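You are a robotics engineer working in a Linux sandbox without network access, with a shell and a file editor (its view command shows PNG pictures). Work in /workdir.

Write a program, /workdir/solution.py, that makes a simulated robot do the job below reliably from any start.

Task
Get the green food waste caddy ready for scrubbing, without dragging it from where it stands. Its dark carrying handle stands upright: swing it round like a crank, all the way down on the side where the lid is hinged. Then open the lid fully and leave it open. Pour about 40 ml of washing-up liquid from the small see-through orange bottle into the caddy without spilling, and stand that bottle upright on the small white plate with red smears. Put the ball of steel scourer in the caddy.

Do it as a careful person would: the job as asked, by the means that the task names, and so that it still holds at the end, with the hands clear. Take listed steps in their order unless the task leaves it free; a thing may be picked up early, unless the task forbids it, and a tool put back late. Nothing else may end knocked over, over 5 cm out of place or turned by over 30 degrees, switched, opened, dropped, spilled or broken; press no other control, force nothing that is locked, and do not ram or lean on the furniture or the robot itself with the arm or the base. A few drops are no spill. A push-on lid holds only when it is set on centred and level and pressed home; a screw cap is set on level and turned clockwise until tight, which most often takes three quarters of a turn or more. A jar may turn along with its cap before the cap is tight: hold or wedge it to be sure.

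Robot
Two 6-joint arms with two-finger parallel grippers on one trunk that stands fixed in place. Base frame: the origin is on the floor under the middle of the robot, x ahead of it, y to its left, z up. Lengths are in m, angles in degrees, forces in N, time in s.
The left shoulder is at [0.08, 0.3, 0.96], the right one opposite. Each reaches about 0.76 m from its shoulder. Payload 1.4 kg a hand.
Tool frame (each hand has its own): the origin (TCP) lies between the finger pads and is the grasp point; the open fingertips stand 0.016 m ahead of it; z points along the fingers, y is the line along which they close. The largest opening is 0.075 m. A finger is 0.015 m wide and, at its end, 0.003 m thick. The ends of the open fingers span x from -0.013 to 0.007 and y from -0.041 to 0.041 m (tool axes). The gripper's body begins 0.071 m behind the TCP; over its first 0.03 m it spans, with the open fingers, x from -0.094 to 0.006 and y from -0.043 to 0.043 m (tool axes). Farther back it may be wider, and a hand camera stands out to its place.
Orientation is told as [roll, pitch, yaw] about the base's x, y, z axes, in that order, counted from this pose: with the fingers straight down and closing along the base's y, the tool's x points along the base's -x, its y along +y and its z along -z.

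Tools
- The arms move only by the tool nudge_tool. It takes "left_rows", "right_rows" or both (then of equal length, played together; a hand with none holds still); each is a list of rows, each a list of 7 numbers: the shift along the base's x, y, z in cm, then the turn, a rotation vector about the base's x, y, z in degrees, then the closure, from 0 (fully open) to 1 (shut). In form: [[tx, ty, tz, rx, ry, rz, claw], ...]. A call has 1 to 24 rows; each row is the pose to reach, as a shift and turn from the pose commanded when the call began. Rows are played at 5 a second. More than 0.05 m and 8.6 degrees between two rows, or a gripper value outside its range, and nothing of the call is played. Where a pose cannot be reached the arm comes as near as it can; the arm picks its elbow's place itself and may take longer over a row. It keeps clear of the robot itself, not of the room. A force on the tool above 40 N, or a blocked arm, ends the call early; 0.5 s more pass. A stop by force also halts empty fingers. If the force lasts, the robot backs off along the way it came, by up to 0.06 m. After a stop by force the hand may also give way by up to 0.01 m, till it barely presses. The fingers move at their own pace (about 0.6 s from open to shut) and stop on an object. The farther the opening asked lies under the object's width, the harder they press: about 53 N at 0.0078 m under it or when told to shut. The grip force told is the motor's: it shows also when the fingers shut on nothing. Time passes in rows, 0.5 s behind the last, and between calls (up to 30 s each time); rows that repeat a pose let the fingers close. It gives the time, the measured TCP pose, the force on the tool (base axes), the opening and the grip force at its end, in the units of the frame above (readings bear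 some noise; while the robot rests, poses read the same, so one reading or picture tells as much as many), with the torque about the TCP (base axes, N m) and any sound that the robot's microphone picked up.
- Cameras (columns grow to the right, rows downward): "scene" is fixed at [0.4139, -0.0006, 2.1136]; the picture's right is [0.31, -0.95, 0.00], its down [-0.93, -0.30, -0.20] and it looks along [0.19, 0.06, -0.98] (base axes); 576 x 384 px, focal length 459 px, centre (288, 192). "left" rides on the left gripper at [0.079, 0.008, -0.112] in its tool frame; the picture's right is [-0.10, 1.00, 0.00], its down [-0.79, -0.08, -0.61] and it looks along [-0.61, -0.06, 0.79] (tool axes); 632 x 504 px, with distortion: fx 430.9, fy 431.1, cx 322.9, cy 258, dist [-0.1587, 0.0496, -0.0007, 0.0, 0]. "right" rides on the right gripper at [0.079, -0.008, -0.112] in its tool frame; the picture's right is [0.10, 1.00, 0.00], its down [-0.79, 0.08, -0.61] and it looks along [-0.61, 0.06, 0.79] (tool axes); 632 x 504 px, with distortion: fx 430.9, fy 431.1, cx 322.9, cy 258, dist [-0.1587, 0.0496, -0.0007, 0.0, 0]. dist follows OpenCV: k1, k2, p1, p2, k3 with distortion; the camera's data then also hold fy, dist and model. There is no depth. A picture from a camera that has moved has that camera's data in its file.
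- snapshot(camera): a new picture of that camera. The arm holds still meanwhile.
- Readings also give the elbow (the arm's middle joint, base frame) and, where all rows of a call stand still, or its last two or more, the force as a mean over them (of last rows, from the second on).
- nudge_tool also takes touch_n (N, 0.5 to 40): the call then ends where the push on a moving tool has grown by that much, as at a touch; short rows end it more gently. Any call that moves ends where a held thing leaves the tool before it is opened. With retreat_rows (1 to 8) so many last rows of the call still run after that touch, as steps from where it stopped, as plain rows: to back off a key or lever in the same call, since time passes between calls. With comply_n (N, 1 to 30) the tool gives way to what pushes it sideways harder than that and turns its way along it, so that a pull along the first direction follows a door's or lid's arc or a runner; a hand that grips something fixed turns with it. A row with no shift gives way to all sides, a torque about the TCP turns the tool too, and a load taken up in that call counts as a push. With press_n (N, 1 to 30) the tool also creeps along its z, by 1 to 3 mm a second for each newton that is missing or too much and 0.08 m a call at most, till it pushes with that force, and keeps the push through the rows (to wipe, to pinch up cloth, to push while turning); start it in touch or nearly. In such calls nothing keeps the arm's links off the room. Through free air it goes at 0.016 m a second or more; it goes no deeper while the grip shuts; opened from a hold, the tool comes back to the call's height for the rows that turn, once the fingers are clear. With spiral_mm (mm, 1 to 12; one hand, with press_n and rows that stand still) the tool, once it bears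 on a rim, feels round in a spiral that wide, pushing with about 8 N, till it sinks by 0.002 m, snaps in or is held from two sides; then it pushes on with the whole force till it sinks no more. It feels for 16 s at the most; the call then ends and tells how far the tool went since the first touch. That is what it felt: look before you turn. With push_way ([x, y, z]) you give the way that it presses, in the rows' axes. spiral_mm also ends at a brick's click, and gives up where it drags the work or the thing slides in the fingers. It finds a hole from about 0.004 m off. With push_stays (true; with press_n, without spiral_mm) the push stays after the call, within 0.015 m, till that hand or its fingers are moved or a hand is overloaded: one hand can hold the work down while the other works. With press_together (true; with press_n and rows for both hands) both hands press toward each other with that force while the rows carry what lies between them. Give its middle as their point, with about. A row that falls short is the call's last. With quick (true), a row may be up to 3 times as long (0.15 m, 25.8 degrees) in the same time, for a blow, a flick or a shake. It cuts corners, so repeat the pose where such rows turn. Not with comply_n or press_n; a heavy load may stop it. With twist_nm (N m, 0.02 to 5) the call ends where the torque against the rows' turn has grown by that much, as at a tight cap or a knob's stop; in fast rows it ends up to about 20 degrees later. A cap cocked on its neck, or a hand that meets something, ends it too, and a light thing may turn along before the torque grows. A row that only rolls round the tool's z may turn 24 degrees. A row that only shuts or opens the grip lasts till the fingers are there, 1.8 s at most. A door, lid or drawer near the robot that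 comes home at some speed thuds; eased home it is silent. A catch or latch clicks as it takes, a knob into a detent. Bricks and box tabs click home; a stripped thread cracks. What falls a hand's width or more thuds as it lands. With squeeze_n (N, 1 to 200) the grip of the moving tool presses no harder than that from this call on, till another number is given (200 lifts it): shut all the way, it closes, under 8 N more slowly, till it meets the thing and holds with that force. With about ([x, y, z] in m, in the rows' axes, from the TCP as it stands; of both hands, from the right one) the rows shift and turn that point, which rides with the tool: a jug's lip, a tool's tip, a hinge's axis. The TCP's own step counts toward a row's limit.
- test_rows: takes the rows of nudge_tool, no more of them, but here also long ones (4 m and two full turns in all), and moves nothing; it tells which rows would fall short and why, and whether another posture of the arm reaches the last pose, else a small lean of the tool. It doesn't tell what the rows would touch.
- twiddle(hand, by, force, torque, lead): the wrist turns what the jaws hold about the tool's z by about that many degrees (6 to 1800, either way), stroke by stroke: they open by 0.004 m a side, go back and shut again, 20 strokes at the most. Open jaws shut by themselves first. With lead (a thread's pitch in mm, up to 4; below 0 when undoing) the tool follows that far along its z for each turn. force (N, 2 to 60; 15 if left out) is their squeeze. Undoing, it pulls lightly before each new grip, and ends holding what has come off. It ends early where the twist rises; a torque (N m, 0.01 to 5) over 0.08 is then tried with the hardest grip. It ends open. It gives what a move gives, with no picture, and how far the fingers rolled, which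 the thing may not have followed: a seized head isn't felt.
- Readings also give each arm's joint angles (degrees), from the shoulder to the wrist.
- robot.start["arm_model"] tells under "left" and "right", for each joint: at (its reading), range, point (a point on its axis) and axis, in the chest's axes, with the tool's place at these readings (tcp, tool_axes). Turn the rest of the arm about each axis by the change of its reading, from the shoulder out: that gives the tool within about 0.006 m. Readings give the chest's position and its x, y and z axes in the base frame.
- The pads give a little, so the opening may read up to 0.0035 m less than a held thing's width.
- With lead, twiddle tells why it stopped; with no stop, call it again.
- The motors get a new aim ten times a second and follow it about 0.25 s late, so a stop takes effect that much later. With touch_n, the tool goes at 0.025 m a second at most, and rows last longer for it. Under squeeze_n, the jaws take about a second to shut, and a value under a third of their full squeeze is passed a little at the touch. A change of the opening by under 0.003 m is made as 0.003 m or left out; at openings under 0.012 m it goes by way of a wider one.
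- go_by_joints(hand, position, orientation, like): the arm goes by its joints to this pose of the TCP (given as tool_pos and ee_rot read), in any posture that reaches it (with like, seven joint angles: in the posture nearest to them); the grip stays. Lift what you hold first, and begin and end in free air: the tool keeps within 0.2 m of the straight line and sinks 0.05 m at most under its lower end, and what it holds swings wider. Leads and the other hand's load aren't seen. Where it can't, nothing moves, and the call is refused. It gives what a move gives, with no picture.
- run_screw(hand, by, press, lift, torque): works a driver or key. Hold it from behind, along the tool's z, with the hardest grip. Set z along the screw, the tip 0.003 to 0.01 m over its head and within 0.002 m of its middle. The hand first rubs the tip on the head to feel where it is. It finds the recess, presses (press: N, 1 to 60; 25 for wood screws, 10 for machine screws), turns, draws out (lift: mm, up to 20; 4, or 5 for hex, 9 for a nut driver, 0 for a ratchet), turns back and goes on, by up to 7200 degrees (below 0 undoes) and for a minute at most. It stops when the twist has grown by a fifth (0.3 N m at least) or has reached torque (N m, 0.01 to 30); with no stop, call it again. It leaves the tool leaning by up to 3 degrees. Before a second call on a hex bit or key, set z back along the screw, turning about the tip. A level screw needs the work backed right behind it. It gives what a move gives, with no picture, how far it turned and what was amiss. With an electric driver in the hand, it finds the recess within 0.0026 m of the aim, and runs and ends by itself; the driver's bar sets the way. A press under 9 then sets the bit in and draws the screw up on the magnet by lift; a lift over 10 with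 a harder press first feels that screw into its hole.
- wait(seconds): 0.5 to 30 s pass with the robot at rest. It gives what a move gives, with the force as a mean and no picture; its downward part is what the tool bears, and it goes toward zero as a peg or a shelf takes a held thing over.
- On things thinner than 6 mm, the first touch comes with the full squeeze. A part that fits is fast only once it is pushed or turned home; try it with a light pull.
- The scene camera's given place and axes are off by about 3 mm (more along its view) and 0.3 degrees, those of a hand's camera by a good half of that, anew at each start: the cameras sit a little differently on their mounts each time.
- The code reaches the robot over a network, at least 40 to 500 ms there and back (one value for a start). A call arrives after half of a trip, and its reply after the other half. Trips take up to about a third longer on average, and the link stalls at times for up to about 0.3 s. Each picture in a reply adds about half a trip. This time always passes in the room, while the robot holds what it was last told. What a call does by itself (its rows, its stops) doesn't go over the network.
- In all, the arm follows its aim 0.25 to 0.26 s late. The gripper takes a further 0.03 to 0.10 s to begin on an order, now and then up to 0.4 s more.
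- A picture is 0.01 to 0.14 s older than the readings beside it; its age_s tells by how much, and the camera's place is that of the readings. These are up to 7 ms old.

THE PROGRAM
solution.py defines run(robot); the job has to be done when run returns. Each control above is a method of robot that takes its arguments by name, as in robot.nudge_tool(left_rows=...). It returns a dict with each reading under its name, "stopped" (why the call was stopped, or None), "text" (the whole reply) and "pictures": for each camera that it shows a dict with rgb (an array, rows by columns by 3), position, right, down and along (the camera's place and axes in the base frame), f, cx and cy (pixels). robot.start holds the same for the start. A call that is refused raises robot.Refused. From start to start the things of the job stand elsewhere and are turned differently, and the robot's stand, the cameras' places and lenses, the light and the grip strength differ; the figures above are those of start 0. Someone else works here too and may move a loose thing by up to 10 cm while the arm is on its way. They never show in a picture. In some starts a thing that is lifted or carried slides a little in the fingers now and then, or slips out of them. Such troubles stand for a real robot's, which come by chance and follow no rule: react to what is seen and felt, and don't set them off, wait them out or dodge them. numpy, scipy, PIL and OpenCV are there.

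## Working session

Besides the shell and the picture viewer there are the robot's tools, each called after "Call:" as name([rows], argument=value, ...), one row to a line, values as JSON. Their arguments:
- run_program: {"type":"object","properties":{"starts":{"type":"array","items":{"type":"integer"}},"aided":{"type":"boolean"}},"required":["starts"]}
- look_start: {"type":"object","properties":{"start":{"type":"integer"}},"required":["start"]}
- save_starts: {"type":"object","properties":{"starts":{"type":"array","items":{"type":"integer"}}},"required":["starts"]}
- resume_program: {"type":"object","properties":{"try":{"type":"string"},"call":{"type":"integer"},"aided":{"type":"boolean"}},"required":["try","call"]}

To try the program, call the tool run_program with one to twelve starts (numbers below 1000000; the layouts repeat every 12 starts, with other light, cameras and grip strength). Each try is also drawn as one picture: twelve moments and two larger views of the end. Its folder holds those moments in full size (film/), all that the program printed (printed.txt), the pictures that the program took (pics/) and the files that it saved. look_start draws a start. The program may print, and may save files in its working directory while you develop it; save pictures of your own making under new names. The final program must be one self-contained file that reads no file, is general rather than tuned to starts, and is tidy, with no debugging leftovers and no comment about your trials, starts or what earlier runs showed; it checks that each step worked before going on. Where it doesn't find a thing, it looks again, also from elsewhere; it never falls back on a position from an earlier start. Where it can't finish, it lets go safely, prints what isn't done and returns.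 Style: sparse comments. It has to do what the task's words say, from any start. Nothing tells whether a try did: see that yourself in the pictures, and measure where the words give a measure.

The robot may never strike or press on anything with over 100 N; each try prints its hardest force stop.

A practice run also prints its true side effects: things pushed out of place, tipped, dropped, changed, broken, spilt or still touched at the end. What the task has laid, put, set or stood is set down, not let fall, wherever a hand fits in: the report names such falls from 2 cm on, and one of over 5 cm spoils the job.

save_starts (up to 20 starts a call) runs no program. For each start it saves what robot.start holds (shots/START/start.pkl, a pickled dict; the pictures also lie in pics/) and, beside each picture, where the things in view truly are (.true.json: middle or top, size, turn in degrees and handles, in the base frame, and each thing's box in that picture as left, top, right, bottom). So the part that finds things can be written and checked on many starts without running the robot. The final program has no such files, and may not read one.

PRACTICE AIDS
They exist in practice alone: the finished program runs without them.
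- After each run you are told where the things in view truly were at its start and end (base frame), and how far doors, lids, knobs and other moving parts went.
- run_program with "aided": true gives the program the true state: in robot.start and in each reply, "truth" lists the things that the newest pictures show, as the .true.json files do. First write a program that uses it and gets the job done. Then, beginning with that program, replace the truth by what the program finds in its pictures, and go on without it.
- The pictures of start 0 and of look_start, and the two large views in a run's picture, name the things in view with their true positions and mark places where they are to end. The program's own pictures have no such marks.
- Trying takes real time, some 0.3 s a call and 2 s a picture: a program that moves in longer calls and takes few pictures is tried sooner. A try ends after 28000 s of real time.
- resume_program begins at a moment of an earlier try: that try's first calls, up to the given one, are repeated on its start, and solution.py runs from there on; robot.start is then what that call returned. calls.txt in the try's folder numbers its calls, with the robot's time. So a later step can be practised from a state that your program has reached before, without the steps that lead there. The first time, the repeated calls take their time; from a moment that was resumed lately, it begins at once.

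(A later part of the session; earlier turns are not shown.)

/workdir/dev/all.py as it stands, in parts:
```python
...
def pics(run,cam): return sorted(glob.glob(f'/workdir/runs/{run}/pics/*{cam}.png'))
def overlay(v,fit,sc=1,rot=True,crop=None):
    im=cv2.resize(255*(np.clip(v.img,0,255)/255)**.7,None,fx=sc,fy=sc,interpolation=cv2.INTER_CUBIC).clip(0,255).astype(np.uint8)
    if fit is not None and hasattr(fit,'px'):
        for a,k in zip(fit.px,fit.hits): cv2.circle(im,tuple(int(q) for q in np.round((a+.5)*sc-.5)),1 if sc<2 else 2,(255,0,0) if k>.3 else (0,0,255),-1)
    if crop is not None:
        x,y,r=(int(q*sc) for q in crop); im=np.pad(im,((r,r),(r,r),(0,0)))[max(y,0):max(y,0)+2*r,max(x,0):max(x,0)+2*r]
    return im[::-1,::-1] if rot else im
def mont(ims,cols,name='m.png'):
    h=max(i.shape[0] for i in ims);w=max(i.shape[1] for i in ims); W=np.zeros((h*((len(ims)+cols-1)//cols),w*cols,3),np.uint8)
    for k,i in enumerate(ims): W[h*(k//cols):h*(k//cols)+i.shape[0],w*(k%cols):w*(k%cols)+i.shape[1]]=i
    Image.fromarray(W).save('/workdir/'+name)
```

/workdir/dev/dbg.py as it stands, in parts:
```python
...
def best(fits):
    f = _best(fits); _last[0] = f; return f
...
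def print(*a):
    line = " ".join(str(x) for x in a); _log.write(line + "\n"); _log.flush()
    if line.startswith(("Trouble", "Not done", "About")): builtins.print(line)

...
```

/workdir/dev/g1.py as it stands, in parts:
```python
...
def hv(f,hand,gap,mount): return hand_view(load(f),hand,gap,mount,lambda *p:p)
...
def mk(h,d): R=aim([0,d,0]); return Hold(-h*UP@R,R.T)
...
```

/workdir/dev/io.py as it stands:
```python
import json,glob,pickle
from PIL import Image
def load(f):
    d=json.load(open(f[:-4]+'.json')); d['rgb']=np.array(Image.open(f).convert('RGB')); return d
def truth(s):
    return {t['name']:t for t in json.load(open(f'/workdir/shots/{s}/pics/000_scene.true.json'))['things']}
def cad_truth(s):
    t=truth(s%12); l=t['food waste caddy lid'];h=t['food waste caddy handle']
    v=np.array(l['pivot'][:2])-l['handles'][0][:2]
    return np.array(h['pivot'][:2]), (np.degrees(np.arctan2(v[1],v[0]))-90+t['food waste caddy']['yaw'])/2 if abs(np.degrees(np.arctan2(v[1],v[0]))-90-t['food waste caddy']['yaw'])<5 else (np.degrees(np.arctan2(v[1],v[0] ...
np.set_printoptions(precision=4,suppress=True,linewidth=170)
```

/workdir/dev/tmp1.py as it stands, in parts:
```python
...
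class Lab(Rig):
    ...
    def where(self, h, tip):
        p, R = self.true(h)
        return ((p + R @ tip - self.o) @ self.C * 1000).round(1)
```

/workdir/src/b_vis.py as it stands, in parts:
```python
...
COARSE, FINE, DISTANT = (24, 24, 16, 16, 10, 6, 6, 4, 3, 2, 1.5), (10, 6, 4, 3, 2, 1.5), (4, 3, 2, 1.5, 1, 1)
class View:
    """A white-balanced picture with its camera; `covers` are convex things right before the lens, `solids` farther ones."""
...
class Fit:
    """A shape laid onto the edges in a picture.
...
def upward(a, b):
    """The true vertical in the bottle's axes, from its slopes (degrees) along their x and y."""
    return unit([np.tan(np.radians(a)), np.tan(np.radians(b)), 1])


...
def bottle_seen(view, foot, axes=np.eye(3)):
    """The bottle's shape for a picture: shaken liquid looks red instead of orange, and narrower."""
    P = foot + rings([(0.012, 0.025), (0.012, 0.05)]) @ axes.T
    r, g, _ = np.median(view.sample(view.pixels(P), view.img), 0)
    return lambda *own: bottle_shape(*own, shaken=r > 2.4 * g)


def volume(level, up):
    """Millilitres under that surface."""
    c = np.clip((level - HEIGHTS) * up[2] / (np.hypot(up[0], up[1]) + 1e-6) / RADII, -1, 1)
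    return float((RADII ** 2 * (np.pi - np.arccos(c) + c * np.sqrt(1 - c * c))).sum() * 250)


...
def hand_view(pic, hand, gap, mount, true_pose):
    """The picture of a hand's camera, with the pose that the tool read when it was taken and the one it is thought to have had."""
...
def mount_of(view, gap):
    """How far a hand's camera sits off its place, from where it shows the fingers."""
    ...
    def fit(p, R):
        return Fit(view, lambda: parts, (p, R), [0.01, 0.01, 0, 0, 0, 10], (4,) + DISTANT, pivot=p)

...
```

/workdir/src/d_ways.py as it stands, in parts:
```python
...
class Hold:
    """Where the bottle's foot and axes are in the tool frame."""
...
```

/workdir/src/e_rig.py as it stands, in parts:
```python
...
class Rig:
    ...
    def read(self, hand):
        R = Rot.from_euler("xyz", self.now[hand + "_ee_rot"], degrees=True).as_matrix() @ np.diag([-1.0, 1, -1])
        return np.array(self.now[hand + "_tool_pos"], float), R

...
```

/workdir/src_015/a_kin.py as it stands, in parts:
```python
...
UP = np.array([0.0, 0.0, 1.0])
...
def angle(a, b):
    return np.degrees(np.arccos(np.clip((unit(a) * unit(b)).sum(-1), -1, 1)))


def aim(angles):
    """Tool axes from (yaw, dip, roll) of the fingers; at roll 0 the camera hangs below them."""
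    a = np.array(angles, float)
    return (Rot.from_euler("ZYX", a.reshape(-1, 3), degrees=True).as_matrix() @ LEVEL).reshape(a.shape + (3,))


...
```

View /workdir/m.png

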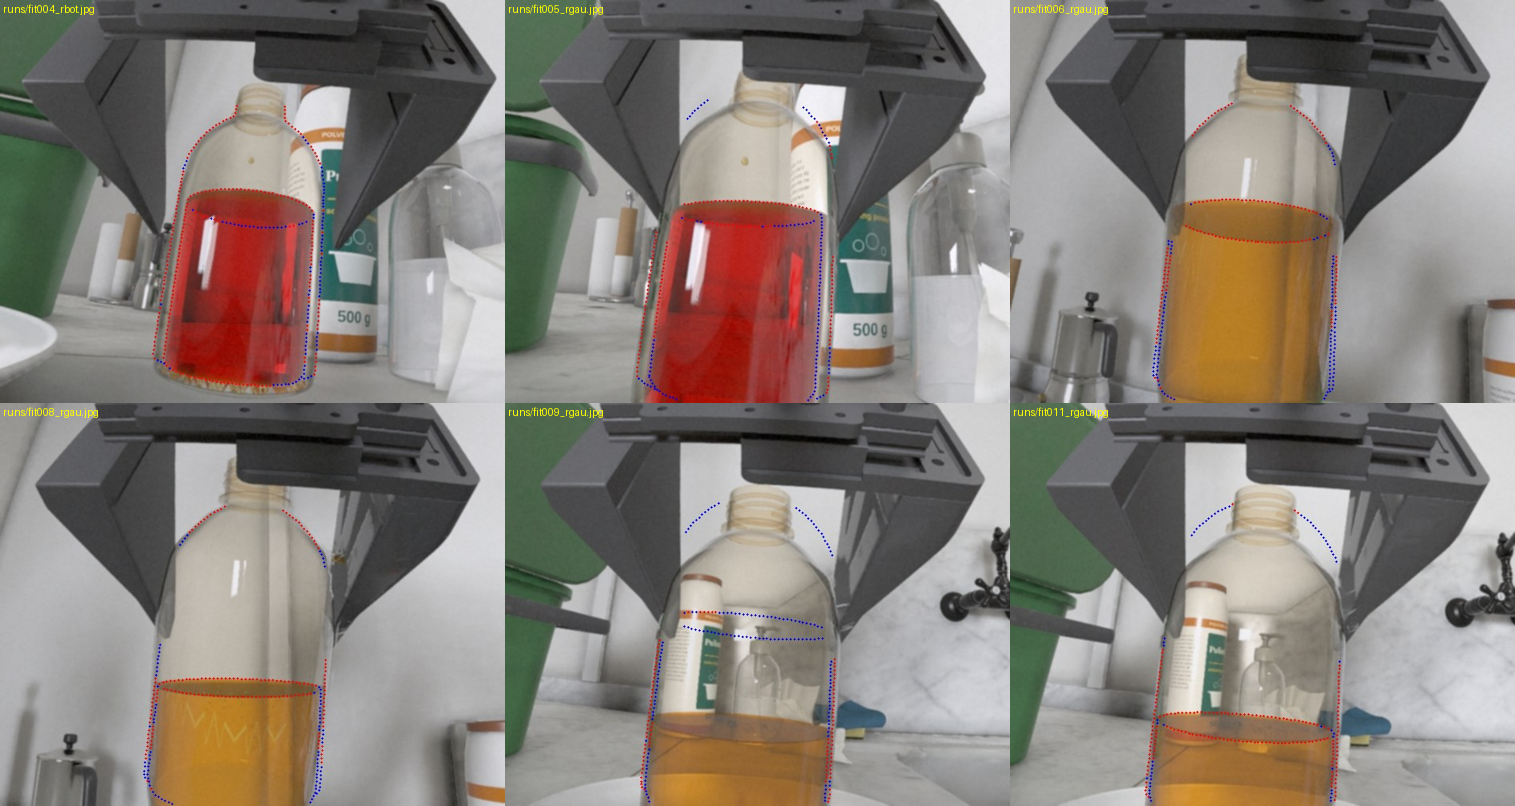

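```bash
cd /workdir && cat dev/all.py dev/g1.py; ls runs; grep -c gauge runs/*/log.txt runs/*/printed.txt | grep -v ':0'; ls runs/022_start49/pics | head -20; cat runs/022_start49/moves.txt | sed -n 20,62p | cut -c1-200
```

```text
import sys,time,glob
exec(''.join(open(f).read() for f in sorted(glob.glob('/workdir/src/*.py'))))
exec(open('/workdir/dev/io.py').read())
def thing(s,n): return np.array(truth(s%12)[{'bottle':'washing-up liquid bottle','plate':'side plate','scourer':'steel scourer'}[n]]['centre'])
def pics(run,cam): return sorted(glob.glob(f'/workdir/runs/{run}/pics/*{cam}.png'))
def overlay(v,fit,sc=1,rot=True,crop=None):
    im=cv2.resize(255*(np.clip(v.img,0,255)/255)**.7,None,fx=sc,fy=sc,interpolation=cv2.INTER_CUBIC).clip(0,255).astype(np.uint8)
    if fit is not None and hasattr(fit,'px'):
        for a,k in zip(fit.px,fit.hits): cv2.circle(im,tuple(int(q) for q in np.round((a+.5)*sc-.5)),1 if sc<2 else 2,(255,0,0) if k>.3 else (0,0,255),-1)
    if crop is not None:
        x,y,r=(int(q*sc) for q in crop); im=np.pad(im,((r,r),(r,r),(0,0)))[max(y,0):max(y,0)+2*r,max(x,0):max(x,0)+2*r]
    return im[::-1,::-1] if rot else im
def mont(ims,cols,name='m.png'):
    h=max(i.shape[0] for i in ims);w=max(i.shape[1] for i in ims); W=np.zeros((h*((len(ims)+cols-1)//cols),w*cols,3),np.uint8)
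    for k,i in enumerate(ims): W[h*(k//cols):h*(k//cols)+i.shape[0],w*(k%cols):w*(k%cols)+i.shape[1]]=i
    Image.fromarray(W).save('/workdir/'+name)
exec(open('/workdir/dev/all.py').read())
np.set_printoptions(precision=1,suppress=True,linewidth=200)
def hv(f,hand,gap,mount): return hand_view(load(f),hand,gap,mount,lambda *p:p)
def gfit(v,hold,sig=COARSE,levels=(0.055,0.08)):
    p,R=v.tool; up=UP@R@hold.axes; sl=np.degrees(np.arctan(up[:2]/up[2]))
    fit=best(Fit(v,bottle_shape,(p+R@hold.foot,R@hold.axes),[.005]*3+[4,4,4,.02,4,4],sig,[l,*sl],p) for l in levels)
    return fit,Hold((fit.p-p)@R,R.T@fit.R)
def mk(h,d): R=aim([0,d,0]); return Hold(-h*UP@R,R.T)
SETS=[('020_start48','left',['108','117','121','133','139'],mk(.084,18)),('020_start49','right',['095'],mk(.066,20)),('015_start11','right',None,mk(.066,20))]
if __name__=='__main__':
  ims=[]
  for run,hand,ids,hold in SETS:
    fs=pics(run,hand); mount=mount_of(hv(fs[0],hand,.0749,0),.0749)
    if ids is None: ids=[f.split('/')[-1][:3] for f in fs[-11:]]; ids=[ids[k] for k in (0,1,3,5,7,9,10)]
    for i in ids:
        v=hv(f'/workdir/runs/{run}/pics/{i}_{hand}.png',hand,.0664,mount)
        fit,h=gfit(v,hold); up=upward(*fit.own[1:])
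        print(run,i,'sup %.2f'%fit.support,[('%.2f/%d'%(fit.hits[fit.kind==k].mean(),(fit.kind==k).sum()) if (fit.kind==k).any() else '-') for k in (CLEAR,LIQUID,SURFACE)],'tcp in bottle',-1e3*h.foot@h.axes,'axis',np.degrees(h.axes[1:,2]),'ml %.1f tilt %.1f lean %.1f'%(volume(fit.own[0],up),angle(up,UP),angle(up,UP)-angle(fit.R[:,2],UP)))
        ims.append(overlay(v,fit,1,True,(330,252,250)))
  mont(ims[:8],4)
003_start0
004_start11
005_start11
006_start11
007_start11
008_start11
009_start11
010_start11
011_start11
012_start11
013_start11
014_start36
014_start37
014_start38
014_start39
014_start40
014_start41
014_start42
014_start43
014_start44
014_start45
014_start46
014_start47
015_start11
016_start11
017_start11
018_start11
019_start11
020_start48
020_start49
020_start50
020_start51
020_start54
020_start55
021_start48
022_start49
runs/020_start48/log.txt:4
runs/020_start49/log.txt:1
runs/022_start49/log.txt:5
runs/015_start11/printed.txt:11
105_scene.json
105_scene.png
109_right.json
109_right.png
113_right.json
113_right.png
119_right.json
119_right.png
126_right.json
126_right.png
134_right.json
134_right.png
137_scene.json
137_scene.png
138_right.json
138_right.png
151_right.json
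151_right.png
155_scene.json
155_scene.png
20 146.1 nudge_tool r n24 cmd [ 382.  -96. 1259.] [39.7 24.8  2.7] read [ 378.  -96. 1245.] [40.3 28.4  3.2] F [-2.8, -2.4, -10.5] gap 66.3
21 149.7 nudge_tool r n14 cmd [ 523.   61. 1153.] [12.1 21.2 -0.1] read [ 518.   59. 1137.] [12.  24.7 -2.7] F [3.7, 3.5, 2.3] gap 66.3
22 150.7 nudge_tool r n2 cmd [ 528.   64. 1165.] [12.  18.8  1.7] read [ 523.   63. 1142.] [11.9 23.1 -1.5] F [-3.8, -4.9, -5.1] gap 66.3
23 151.7 nudge_tool r n2 cmd [ 528.   61. 1177.] [12.1 17.5  2.7] read [ 526.   62. 1147.] [11.6 22.3 -0.7] F [6.6, 7.2, 3.2] gap 66.3
24 154.3 wait 
25 snap right #6
26 157.9 nudge_tool r n11 cmd [ 544.   87. 1192.] [ 2.9 11.4 60.5] read [ 543.   87. 1164.] [ 2.3 15.5 55. ] F [-5.9, -7.0, -6.0] gap 66.3
27 158.8 nudge_tool r n1 cmd [ 540.   88. 1197.] [ 3.4 10.8 62.1] read [ 543.   89. 1160.] [ 2.5 15.4 56.1] F [4.4, 4.4, -0.5] gap 66.3
28 snap scene #7
29 snap right #7
30 160.2 nudge_tool r n1 cmd [ 544.   80. 1195.] [ 3.8 11.  62.6] read [ 542.   86. 1153.] [ 3.1 16.  56.2] F [8.2, 9.1, 1.4] gap 66.3
31 161.0 nudge_tool r n1 cmd [ 544.   72. 1196.] [ 3.8 11.  62.6] read [ 544.   77. 1156.] [ 2.9 15.9 56.6] F [5.7, 7.0, 1.1] gap 66.3
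32 161.9 nudge_tool r n1 cmd [ 542.   75. 1196.] [ 3.8 11.  62.6] read [ 543.   78. 1156.] [ 2.9 15.9 56.6] F [4.4, 5.1, 1.4] gap 66.3
33 164.3 nudge_tool r n9 cmd [ 545.   87. 1170.] [ 7.3  3.1 85.7] read [ 547.   93. 1128.] [ 7.   8.6 79.6] F [6.5, 8.0, 0.4] gap 66.3
34 166.1 nudge_tool r n6 cmd [ 546.   88. 1162.] [ 7.8  0.3 93.2] read [ 548.   94. 1128.] [ 7.4  5.  88. ] F [1.3, 1.6, -0.9] gap 66.3
35 172.4 wait 
36 175.5 nudge_tool r n11 cmd [ 542.   75. 1196.] [ 3.8 11.  62.6] read [ 541.   74. 1184.] [ 3.4 12.9 59.8] F [1.2, 1.2, -1.3] gap 66.3
37 177.1 wait 
38 180.9 nudge_tool r n16 cmd [ 526.   49. 1181.] [13.1 16.8  4.7] read [ 524.   48. 1168.] [12.7 19.5  3.2] F [-10.2, -8.8, -10.7] gap 66.3
39 183.5 wait 
40 snap right #8
41 191.9 nudge_tool r n24 cmd [ 366. -123. 1049.] [ 25.2  17.1 -11.6] read [ 360. -125. 1036.] [ 25.4  20.1 -12.4] F [-2.3, -0.3, -3.5] gap 66.3
42 193.9 nudge_tool r n7 cmd [ 460. -236. 1021.] [ 0.6 23.4  0.3] read [ 450. -234. 1005.] [ 1.1 27.  -0.9] F [-5.0, -1.8, -5.2] gap 66.3
43 snap scene #9
44 198.8 nudge_tool r n10 cmd [ 413. -250. 1021.] [ 0.6 23.4  0.3] read [ 408. -248. 1009.] [ 0.8 26.8 -0.4] F [5.6, 1.2, 2.1] gap 66.3
45 snap scene #9
46 201.4 wait 
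47 snap right #9
48 205.6 wait 
49 snap right #9
50 209.8 wait 
51 snap right #9
52 214.0 wait 
53 215.1 wait 
54 snap scene #10
55 217.7 nudge_tool r n4 cmd [ 408. -249. 1038.] [ 0.7 26.9 -0.5] read [ 402. -249. 1023.] [ 0.4 30.  -1.3] F [-1.2, -0.8, -5.2] gap 66.3
56 220.4 nudge_tool r n10 cmd [ 369. -420. 1114.] [-14.2  23.4   0.8] read [ 364. -416. 1101.] [-13.9  26.2   1.2] F [-1.3, 2.6, -6.2] gap 66.3
57 snap scene #10
58 225.3 nudge_tool r n10 cmd [ 413. -250. 1021.] [ 0.6 23.4  0.3] read [ 406. -249. 1014.] [ 1.2 26.2 -0.3] F [-1.2, -2.8, -1.1] gap 66.3
59 snap scene #11
60 227.8 wait 
61 snap right #11
62 229.5 nudge_tool r n2 cmd [ 421. -250. 1010.] [ 0.7 22.3  0.8] read [ 414. -249. 1002.] [ 1.  25.2 -0.1] F [0.0, -0.1, 0.2] gap 66.3
```

```bash
cd /workdir && ls runs/022_start49/pics/*right.png runs/020_start48/pics/*left.png runs/021_start48/pics/*left.png | xargs -n1 basename | tr '\n' ' '; grep -h "gauge\|round\|true tilt" runs/020_start48/log.txt runs/015_start11/printed.txt | cut -c1-170
cat > dev/g2.py <<'E'
exec(open('/workdir/dev/g1.py').read().split("SETS=")[0])
def spread(R,axes):
    ax=axes[:,2]; y=R[:,1]; d=np.cross(y,ax); A=np.array([d,y,ax]).T
    return block_diag(A@np.diag(np.square([.003,.001,.004]))@A.T,A@np.diag(np.square([1.,4,.1]))@A.T,np.diag(np.square([.02,4,4])))
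def scan(v,hold,shifts=np.arange(-.024,.0121,.006)):
    p,R=v.tool; up=UP@R@hold.axes; sl=np.degrees(np.arctan(up[:2]/up[2])); axes=R@hold.axes; foot=p+R@hold.foot
    shape=bottle_seen(v,foot,axes); S=spread(R,axes)
    f0=best(Fit(v,shape,(foot,axes),S,COARSE,[l,*sl],p) for l in (.035,.055,.075))
    return [Fit(v,shape,(f0.p+s*f0.R[:,2],f0.R),S,FINE,f0.own-[s,0,0],p) for s in shifts]
SETS=[('020_start48','left',['108','117','121','133','139'],mk(.084,18)),('020_start49','right',['095'],mk(.066,20)),('022_start49','right',['126','134','138','151','158','172'],mk(.066,20)),('015_start11','right',None,mk(.066,20))]
if __name__=='__main__':
  ims=[]
  for run,hand,ids,hold in SETS:
    fs=pics(run,hand); mount=mount_of(hv(fs[0],hand,.0749,0),.0749)
    if ids is None: ids=[f.split('/')[-1][:3] for f in fs[-11:]]; ids=[ids[k] for k in (0,1,3,9,10)]
    for i in ids:
        fn=f'/workdir/runs/{run}/pics/{i}_{hand}.png'
        if not glob.glob(fn): print('no',fn); continue
        v=hv(fn,hand,.0664,mount); p,R=v.tool; t=time.time()
        F=scan(v,hold); fit=best(F); up=upward(*fit.own[1:])
        print(run,i,'%.1fs'%(time.time()-t),'sup %.2f'%fit.support,'tcp',1e3*(p-fit.p)@fit.R,'ml %.1f tilt %.1f lean %.1f'%(volume(fit.own[0],up),angle(up,UP),angle(up,UP)-angle(fit.R[:,2],UP)),' '.join('%.0f:%.0f'%(1e3*((p-f.p)@f.R)[2],f.evidence) for f in F))
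        ims.append(overlay(v,fit,1,True,(330,252,250)))
  mont(ims[4:12],4)
E
python3 dev/g2.py
```

```text
000_left.png 006_left.png 011_left.png 016_left.png 020_left.png 030_left.png 034_left.png 039_left.png 045_left.png 053_left.png 058_left.png 063_left.png 067_left.png 071_left.png 079_left.png 083_left.png 089_left.png 097_left.png 102_left.png 108_left.png 117_left.png 121_left.png 133_left.png 139_left.png 142_left.png 150_left.png 114_left.png 109_right.png 113_right.png 119_right.png 126_right.png 134_right.png 138_right.png 151_right.png 159_right.png 161_right.png 164_right.png 174_right.png 185_right.png #20 t99 gauge sup 0.59 x [-1.8  0.2  1.3 -1.5 -1.   0. ] lev 89.2 ml 287.9 tilt 3.6 (thought 1.5) gap 66.6
#22 t113 gauge sup 0.54 x [ 1.5  2.8  0.2 -0.3 -1.9  0.6] lev 91.8 ml 289.4 tilt 40.8 (thought 43.0) gap 66.5
#23 t133 gauge sup 0.68 x [-0.9 -1.8 -2.  -0.  -0.8 -0.4] lev 71.0 ml 227.8 tilt 41.5 (thought 42.8) gap 66.5
round: want 26.0 got 61.6 tilt 79.5 brim 70.5 s 9.0 offset 5.4 poured 61.6
#24 t142 gauge sup 0.67 x [-0.5 -0.3  0.3 -0.2  1.   0.1] lev 68.3 ml 219.3 tilt 4.7 (thought 3.7) gap 66.5
#22 t90 gauge sup 0.67 x [-0.3 -0.5  1.7  0.2  1.3 -0.3] lev 73.3 slopes [-3.5 -2.7] ml 235.9 tilt 4.4 (thought 3.5) gap 66.3
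#23 t101 gauge sup 0.59 x [-0.5  0.1 -0.5  0.7  0.6 -0.8] lev 74.0 slopes [-12.  -45.7] ml 236.6 tilt 46.3 (thought 47.3) gap 66.3
#24 t112 gauge sup 0.28 x [-0.7  3.3  0.9 -0.3  0.1 -0.6] lev 46.3 slopes [-46.9 -78.4] ml 159.5 tilt 78.7 (thought 80.3) gap 66.3
#25 t119 gauge sup 0.60 x [-0.6  0.3 -0.7  0.8  0.3 -0.6] lev 72.2 slopes [-11.1 -47.5] ml 230.9 tilt 47.9 (thought 48.8) gap 66.3
round 0 79.42647455821816 235.87001436228186 236.6392811120191 (230.89308802699327, array([-0.1, -0.7,  0.7]))
#26 t130 gauge sup 0.25 x [-0.7  3.4  0.8 -0.5  0.1 -0.7] lev 42.5 slopes [-51.2 -79.2] ml 155.4 tilt 79.5 (thought 81.9) gap 66.3
#27 t137 gauge sup 0.61 x [-0.5  0.3 -0.7  0.8  0.3 -0.6] lev 70.9 slopes [-11.2 -47.8] ml 226.8 tilt 48.2 (thought 49.0) gap 66.3
round 1 80.92647455821816 235.87001436228186 236.6392811120191 (226.84191712410484, array([-0.1, -0.7,  0.7]))
#28 t148 gauge sup 0.23 x [-1.   2.8  1.3 -0.3 -0.  -1.3] lev 53.9 slopes [-57.  -82.7] ml 170.9 tilt 82.8 (thought 83.4) gap 66.3
#29 t155 gauge sup 0.63 x [-0.6  0.1 -0.6  0.7  0.5 -0.8] lev 68.7 slopes [-10.8 -47.5] ml 219.8 tilt 47.9 (thought 48.7) gap 66.3
round 2 82.42647455821816 235.87001436228186 236.6392811120191 (219.79743932841393, array([-0.1, -0.7,  0.7]))
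#30 t167 gauge sup 0.23 x [-1.   2.9  1.4 -0.1  0.2 -1.1] lev 79.9 slopes [-64.5 -85.1] ml 188.7 tilt 85.2 (thought 85.0) gap 66.3
#31 t174 gauge sup 0.64 x [-0.7  0.3 -0.8  0.6  0.3 -0.6] lev 65.4 slopes [-10.9 -48.1] ml 209.4 tilt 48.5 (thought 49.3) gap 66.3
round 3 83.92647455821816 235.87001436228186 236.6392811120191 (209.380143460285, array([-0.1, -0.7,  0.7]))
#32 t183 gauge sup 0.80 x [-0.3  0.9  0.1  0.   0.3  0.1] lev 64.4 slopes [-3.7  0.9] ml 206.7 tilt 3.8 (thought 2.2) gap 66.3
020_start48 108 0.9s sup 0.70 tcp [ 0.4 -0.3 84.2] ml 284.4 tilt 42.3 lean -2.6 105:39 105:40 92:65 86:99 86:102 84:104 77:59
020_start48 117 0.8s sup 0.77 tcp [-0.  -0.2 85.2] ml 222.4 tilt 42.4 lean -2.7 106:77 104:84 93:101 86:122 85:128 84:124 75:92
020_start48 121 0.8s sup 0.71 tcp [-1.6 -0.5 84. ] ml 218.6 tilt 3.1 lean 1.6 105:70 103:79 97:70 85:101 84:104 83:100 75:72
020_start48 133 0.8s sup 0.21 tcp [-1.3  0.7 71.9] ml 138.6 tilt 2.6 lean -4.8 108:-53 102:-52 96:-47 90:-43 84:-41 78:-38 72:-34
020_start48 139 0.8s sup 0.01 tcp [-0.7 -0.  73.6] ml 71.2 tilt 39.6 lean -0.3 109:-90 103:-90 97:-85 91:-79 85:-76 78:-73 74:-69
020_start49 095 0.8s sup 0.63 tcp [-1.1 -0.8 64.9] ml 234.7 tilt 2.3 lean -0.3 85:44 81:50 75:53 67:58 65:69 63:52 53:41
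022_start49 126 0.8s sup 0.59 tcp [ 1.  -0.1 76.3] ml 235.1 tilt 7.2 lean 1.0 92:40 86:43 77:64 76:66 70:39 63:23 58:24
022_start49 134 0.8s sup 0.50 tcp [-7.1 -0.5 72.2] ml 215.2 tilt 5.2 lean 3.7 93:1 87:10 82:10 72:40 70:36 64:12 56:19
022_start49 138 0.8s sup 0.57 tcp [-4.4 -0.3 73.5] ml 222.4 tilt 56.6 lean 3.2 93:1 87:13 81:27 74:68 72:66 70:67 59:41
022_start49 151 0.8s sup 0.60 tcp [-8.1 -0.4 71.5] ml 130.8 tilt 8.5 lean 2.8 94:26 88:31 82:33 72:66 70:61 64:35 56:41
no /workdir/runs/022_start49/pics/158_right.png
no /workdir/runs/022_start49/pics/172_right.png
015_start11 097 0.7s sup 0.76 tcp [ 0.4  0.5 63.9] ml 230.3 tilt 2.6 lean -2.9 84:69 81:72 76:73 66:88 64:98 61:73 53:62
015_start11 104 0.7s sup 0.60 tcp [ 0.8  0.  63.7] ml 231.3 tilt 46.2 lean -1.8 86:31 82:32 75:35 66:50 64:66 61:37 53:29
015_start11 114 0.7s sup 0.59 tcp [ 0.7  0.1 63.8] ml 224.8 tilt 47.5 lean -1.6 86:31 81:31 75:33 66:54 64:65 60:32 52:26
015_start11 140 0.6s sup 0.67 tcp [ 0.8  0.  63.7] ml 207.0 tilt 48.5 lean -1.0 86:33 82:36 76:37 65:59 64:68 60:33 53:30
015_start11 146 0.6s sup 0.81 tcp [ 0.7 -0.1 63.9] ml 201.7 tilt 1.3 lean -1.5 88:83 82:84 76:86 65:101 64:110 62:77 54:68
```

```bash
cd /workdir && cat > t.py <<'E'
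exec(open('/workdir/dev/g2.py').read().split("SETS=")[0])
run,hand='022_start49','right'
fs=pics(run,hand); mount=mount_of(hv(fs[0],hand,.0749,0),.0749); print(mount*1e3)
fs=pics('020_start49',hand); m2=mount_of(hv(fs[0],hand,.0749,0),.0749); print(m2*1e3)
ims=[]
for r,i in (('020_start49','095'),(run,'126'),(run,'134')):
    v=hv(f'/workdir/runs/{r}/pics/{i}_{hand}.png',hand,.0664,m2); fit=best(scan(v,mk(.066,20)))
    ims.append(overlay(v,None,1.3,True,(330,252,250)))
for r,i in (('020_start49','095'),(run,'126'),(run,'134')):
    v=hv(f'/workdir/runs/{r}/pics/{i}_{hand}.png',hand,.0664,m2); fit=best(scan(v,mk(.066,20)))
    ims.append(overlay(v,fit,1.3,True,(330,252,250)))
mont(ims,3)
E
python3 t.py
```

```text
Traceback (most recent call last):
  File "/workdir/t.py", line 1, in <module>
    exec(open('/workdir/dev/g2.py').read().split("SETS=")[0])
    ~~~~^^^^^^^^^^^^^^^^^^^^^^^^^^^^^^^^^^^^^^^^^^^^^^^^^^^^^
  File "<string>", line 1
    exec(open('/workdir/dev/g1.py').read().split("
                                                 ^
SyntaxError: unterminated string literal (detected at line 1)
```

View /workdir/m.png

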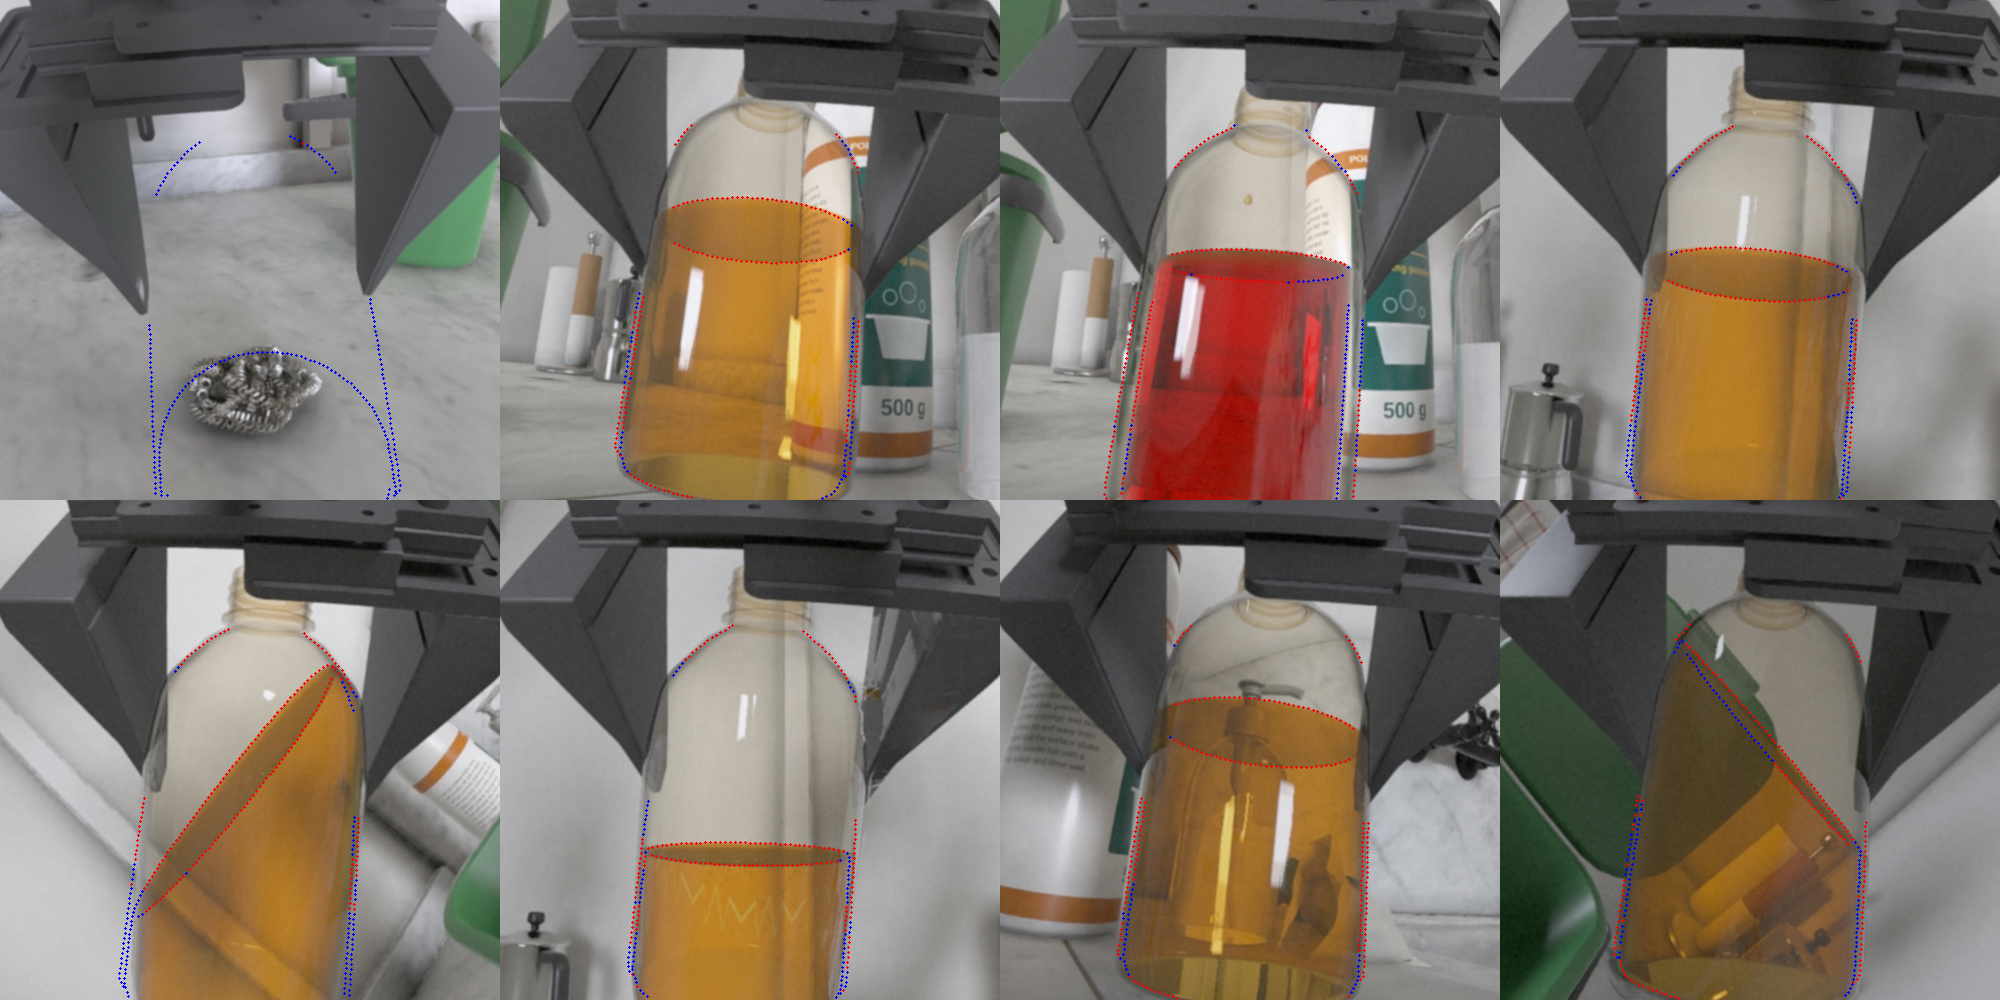

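```bash
cd /workdir && cat > t.py <<'E'
exec(open('/workdir/dev/all.py').read())
ims=[]
for r,i in (('020_start49','095'),('022_start49','134'),('022_start49','151'),('022_start49','185')):
    v=View(load(f'/workdir/runs/{r}/pics/{i}_right.png'))
    ims.append(overlay(v,None,1.6,True,(325,230,230))[:,130:-130])
mont(ims,4)
E
python3 t.py
```

```text
(no output)
```

View /workdir/m.png

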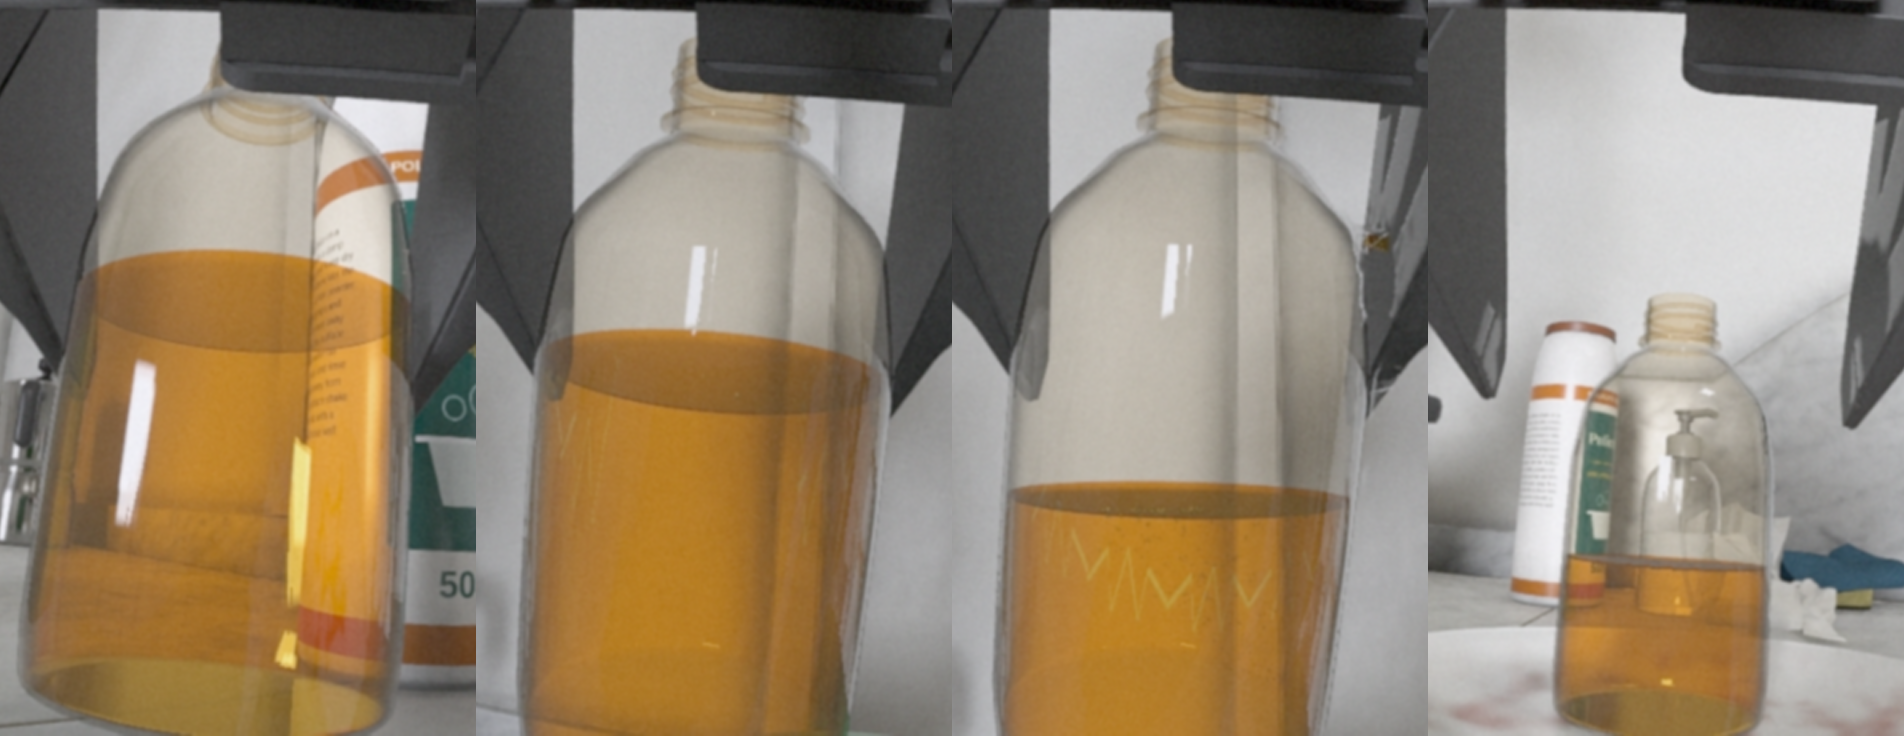

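```bash
cd /workdir && cat > dev/g2.py <<'E'
exec(open('/workdir/dev/all.py').read())
np.set_printoptions(precision=1,suppress=True,linewidth=200)
def hv(f,hand,gap,mount): return hand_view(load(f),hand,gap,mount,lambda *p:p)
def mk(h,d): R=aim([0,d,0]); return Hold(-h*UP@R,R.T)
def spread(R,axes,s=(.003,.001,.004),r=(1.,4,.1)):
    ax=axes[:,2]; y=R[:,1]; d=np.cross(y,ax); A=np.array([d,y,ax]).T
    return block_diag(A@np.diag(np.square(s))@A.T,A@np.diag(np.square(r))@A.T,np.diag(np.square([.02,4,4])))
E
cat > t.py <<'E'
exec(open('/workdir/dev/g2.py').read())
run,hand='022_start49','right'
fs=pics('020_start49',hand); m2=mount_of(hv(fs[0],hand,.0749,0),.0749); print(m2*1e3, 1e3*mount_of(hv(pics(run,hand)[0],hand,.0749,0),.0749))
ims=[]
for r,i in (('020_start49','095'),(run,'126'),(run,'134'),(run,'138'),(run,'151'),(run,'159'),(run,'174')):
    v=hv(f'/workdir/runs/{r}/pics/{i}_{hand}.png',hand,.0664,m2); p,R=v.tool; F=[]
    for h in (.066,.076,.086):
      for dip in (0,10,20,30):
        hold=mk(h,dip); axes=R@hold.axes; foot=p+R@hold.foot; up=UP@axes; sl=np.degrees(np.arctan(up[:2]/up[2]))
        F+= [Fit(v,bottle_seen(v,foot,axes),(foot,axes),spread(R,axes),COARSE,[l,*sl],p) for l in (.045,.073)]
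    F.sort(key=lambda f:-f.evidence)
    for fit in F[:3]:
        up=upward(*fit.own[1:])
        print(r,i,'ev %.0f sup %.2f'%(fit.evidence,fit.support),'tcp',1e3*(p-fit.p)@fit.R,'dip %.1f'%np.degrees(np.arcsin(-fit.R[:,2]@R[:,2])),'ml %.1f tilt %.1f lean %.1f'%(volume(fit.own[0],up),angle(up,UP),angle(up,UP)-angle(fit.R[:,2],UP)))
    ims.append(overlay(v,F[0],1,True,(330,252,250)))
mont(ims,4)
E
python3 t.py
```

```text
[ 0.  -0.3  0.7] [ 0.2 -0.2  0.8]
020_start49 095 ev 69 sup 0.62 tcp [-1.1 -0.8 64.9] dip 21.4 ml 234.8 tilt 2.1 lean -0.6
020_start49 095 ev 62 sup 0.60 tcp [ 0.  -0.2 67.5] dip 26.9 ml 241.6 tilt 6.2 lean 1.1
020_start49 095 ev 54 sup 0.55 tcp [-3.4 -0.6 75.7] dip 21.2 ml 272.8 tilt 1.9 lean -0.5
022_start49 126 ev 66 sup 0.60 tcp [ 1.1 -0.1 76.2] dip 18.9 ml 234.9 tilt 7.0 lean 0.9
022_start49 126 ev 59 sup 0.57 tcp [ 2.4 -0.4 78.2] dip 26.8 ml 241.6 tilt 4.5 lean -1.4
022_start49 126 ev 55 sup 0.55 tcp [-1.1 -0.5 74.2] dip 15.6 ml 231.2 tilt 10.3 lean 1.6
022_start49 134 ev 71 sup 0.61 tcp [-2.2 -0.3 76. ] dip 32.7 ml 224.5 tilt 13.4 lean 2.9
022_start49 134 ev 47 sup 0.54 tcp [-2.2 -0.3 66.4] dip 31.5 ml 193.2 tilt 12.2 lean 3.0
022_start49 134 ev 45 sup 0.54 tcp [-2.3 -0.3 65.4] dip 31.4 ml 189.7 tilt 12.2 lean 3.0
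022_start49 138 ev 101 sup 0.68 tcp [-2.4 -0.1 75.4] dip 31.5 ml 227.1 tilt 55.8 lean 2.1
022_start49 138 ev 101 sup 0.68 tcp [-2.5 -0.1 75.4] dip 31.5 ml 227.2 tilt 55.8 lean 2.1
022_start49 138 ev 98 sup 0.67 tcp [-1.4 -0.1 77.2] dip 32.5 ml 231.9 tilt 55.9 lean 2.1
022_start49 151 ev 86 sup 0.68 tcp [-2.7 -0.5 76.1] dip 32.1 ml 144.1 tilt 15.5 lean 2.5
022_start49 151 ev 85 sup 0.68 tcp [-2.8 -0.4 76. ] dip 32.1 ml 143.7 tilt 15.5 lean 2.5
022_start49 151 ev 57 sup 0.59 tcp [-2.8 -0.5 66.2] dip 31.2 ml 111.8 tilt 14.7 lean 2.5
022_start49 159 ev 100 sup 0.73 tcp [ 2.5 -0.1 89.7] dip 27.4 ml 149.2 tilt 1.3 lean 0.5
022_start49 159 ev 94 sup 0.71 tcp [-0.3 -0.2 88.2] dip 22.8 ml 144.5 tilt 3.3 lean -0.8
022_start49 159 ev 82 sup 0.71 tcp [ 2.9 -0.3 70.3] dip 28.3 ml 85.7 tilt 2.2 lean 0.5
022_start49 174 ev 101 sup 0.73 tcp [ 2.8 -0.  88.7] dip 27.9 ml 146.0 tilt 2.4 lean 0.6
022_start49 174 ev 93 sup 0.70 tcp [-0.7 -0.  87. ] dip 22.1 ml 140.3 tilt 3.4 lean -0.7
022_start49 174 ev 80 sup 0.67 tcp [ 2.9 -0.2 78. ] dip 28.3 ml 110.7 tilt 2.7 lean 0.5
```

View /workdir/m.png

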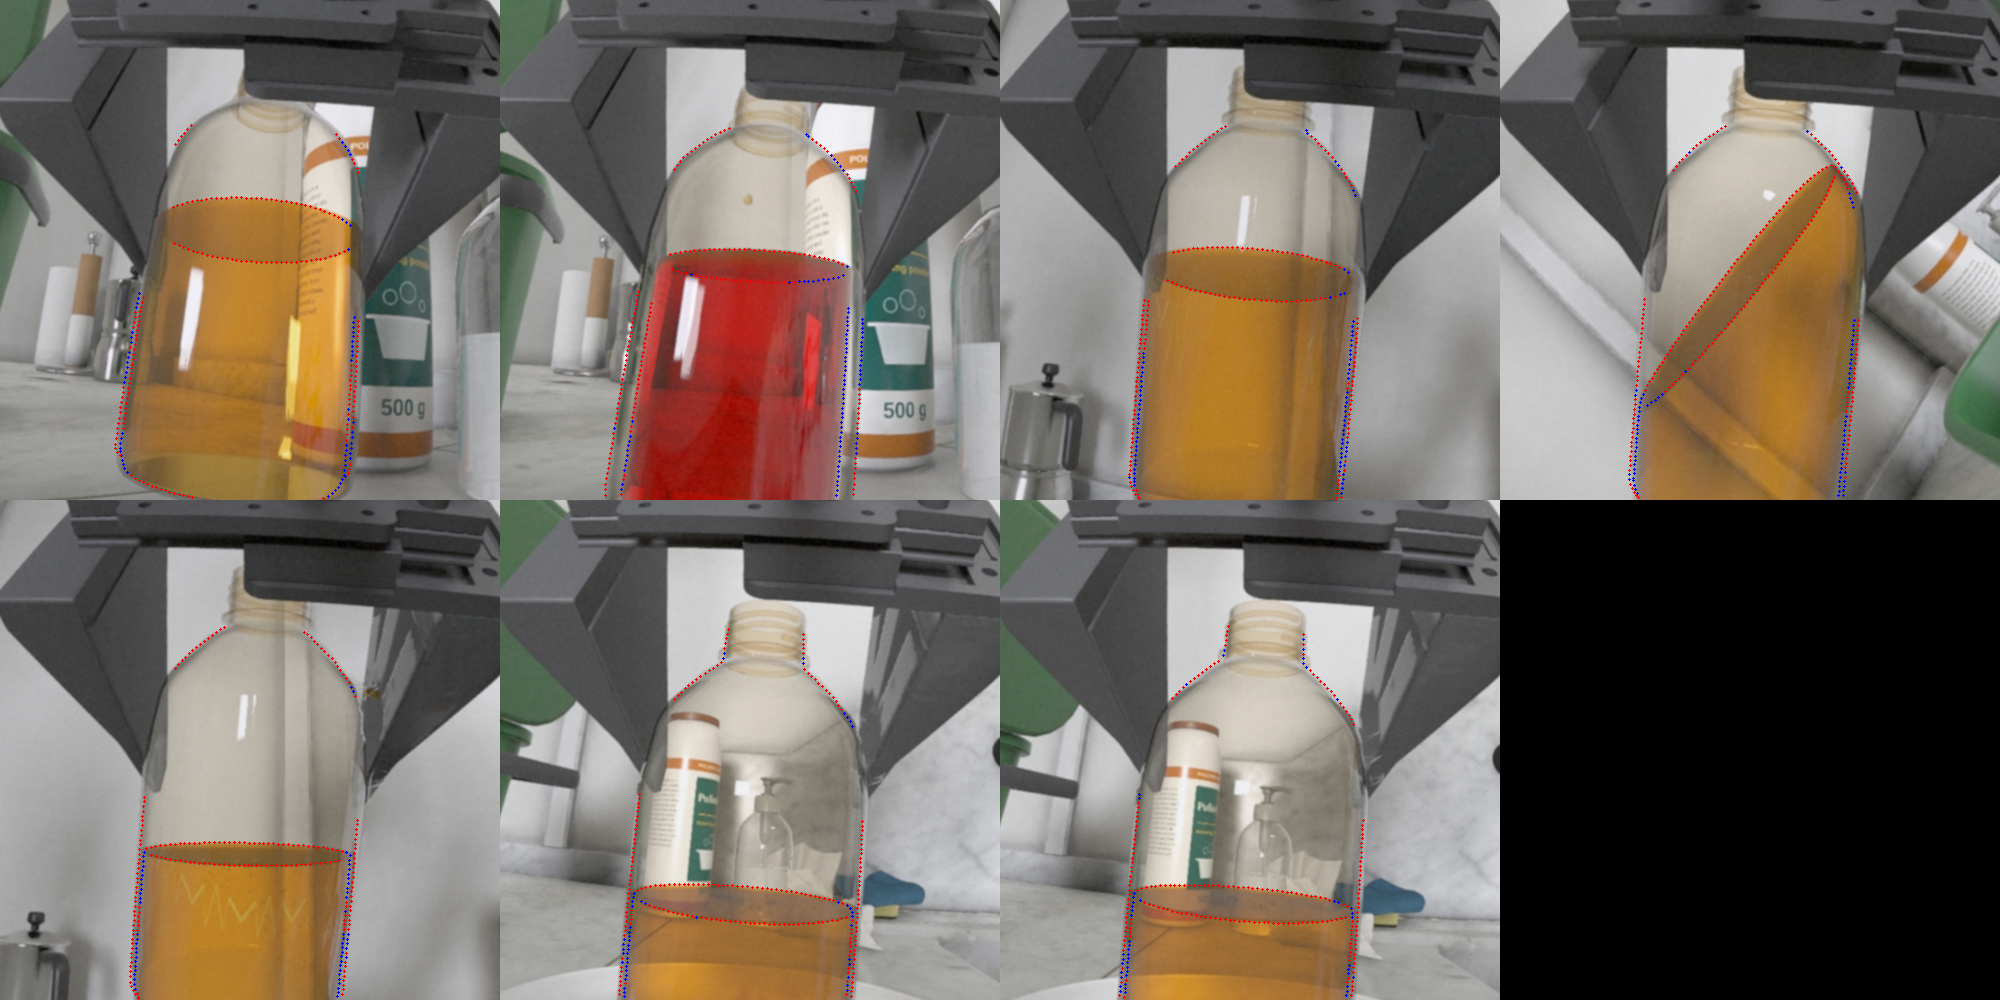

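```bash
cd /workdir && cat > t.py <<'E'
exec(open('/workdir/dev/g2.py').read())
ims=[]
for r,i,h in (('020_start49','095','right'),('022_start49','134','right'),('022_start49','174','right'),('020_start48','121','left'),('015_start11','146','right')):
    v=View(load(f'/workdir/runs/{r}/pics/{i}_{h}.png'))
    im=(255*(np.clip(v.img,0,255)/255)**.7).astype(np.uint8)[::-1,::-1]
    big=lambda a: cv2.resize(a,None,fx=4,fy=4,interpolation=cv2.INTER_CUBIC)
    g=im[430].astype(float); t=np.log((g[:,0]+8)/(g[:,2]+8)); xs=np.where(t>.45)[0]; xs=xs[(xs>150)&(xs<450)]; a,b=xs[0],xs[-1]
    ims.append(np.vstack([np.hstack([big(im[400:460,a-25:a+20]),big(im[400:460,b-20:b+25])]),cv2.resize(im[70:250,190:430],None,fx=1.5,fy=1.5,interpolation=cv2.INTER_CUBIC)]))
mont(ims,5)
E
python3 t.py
```

```text
(no output)
```

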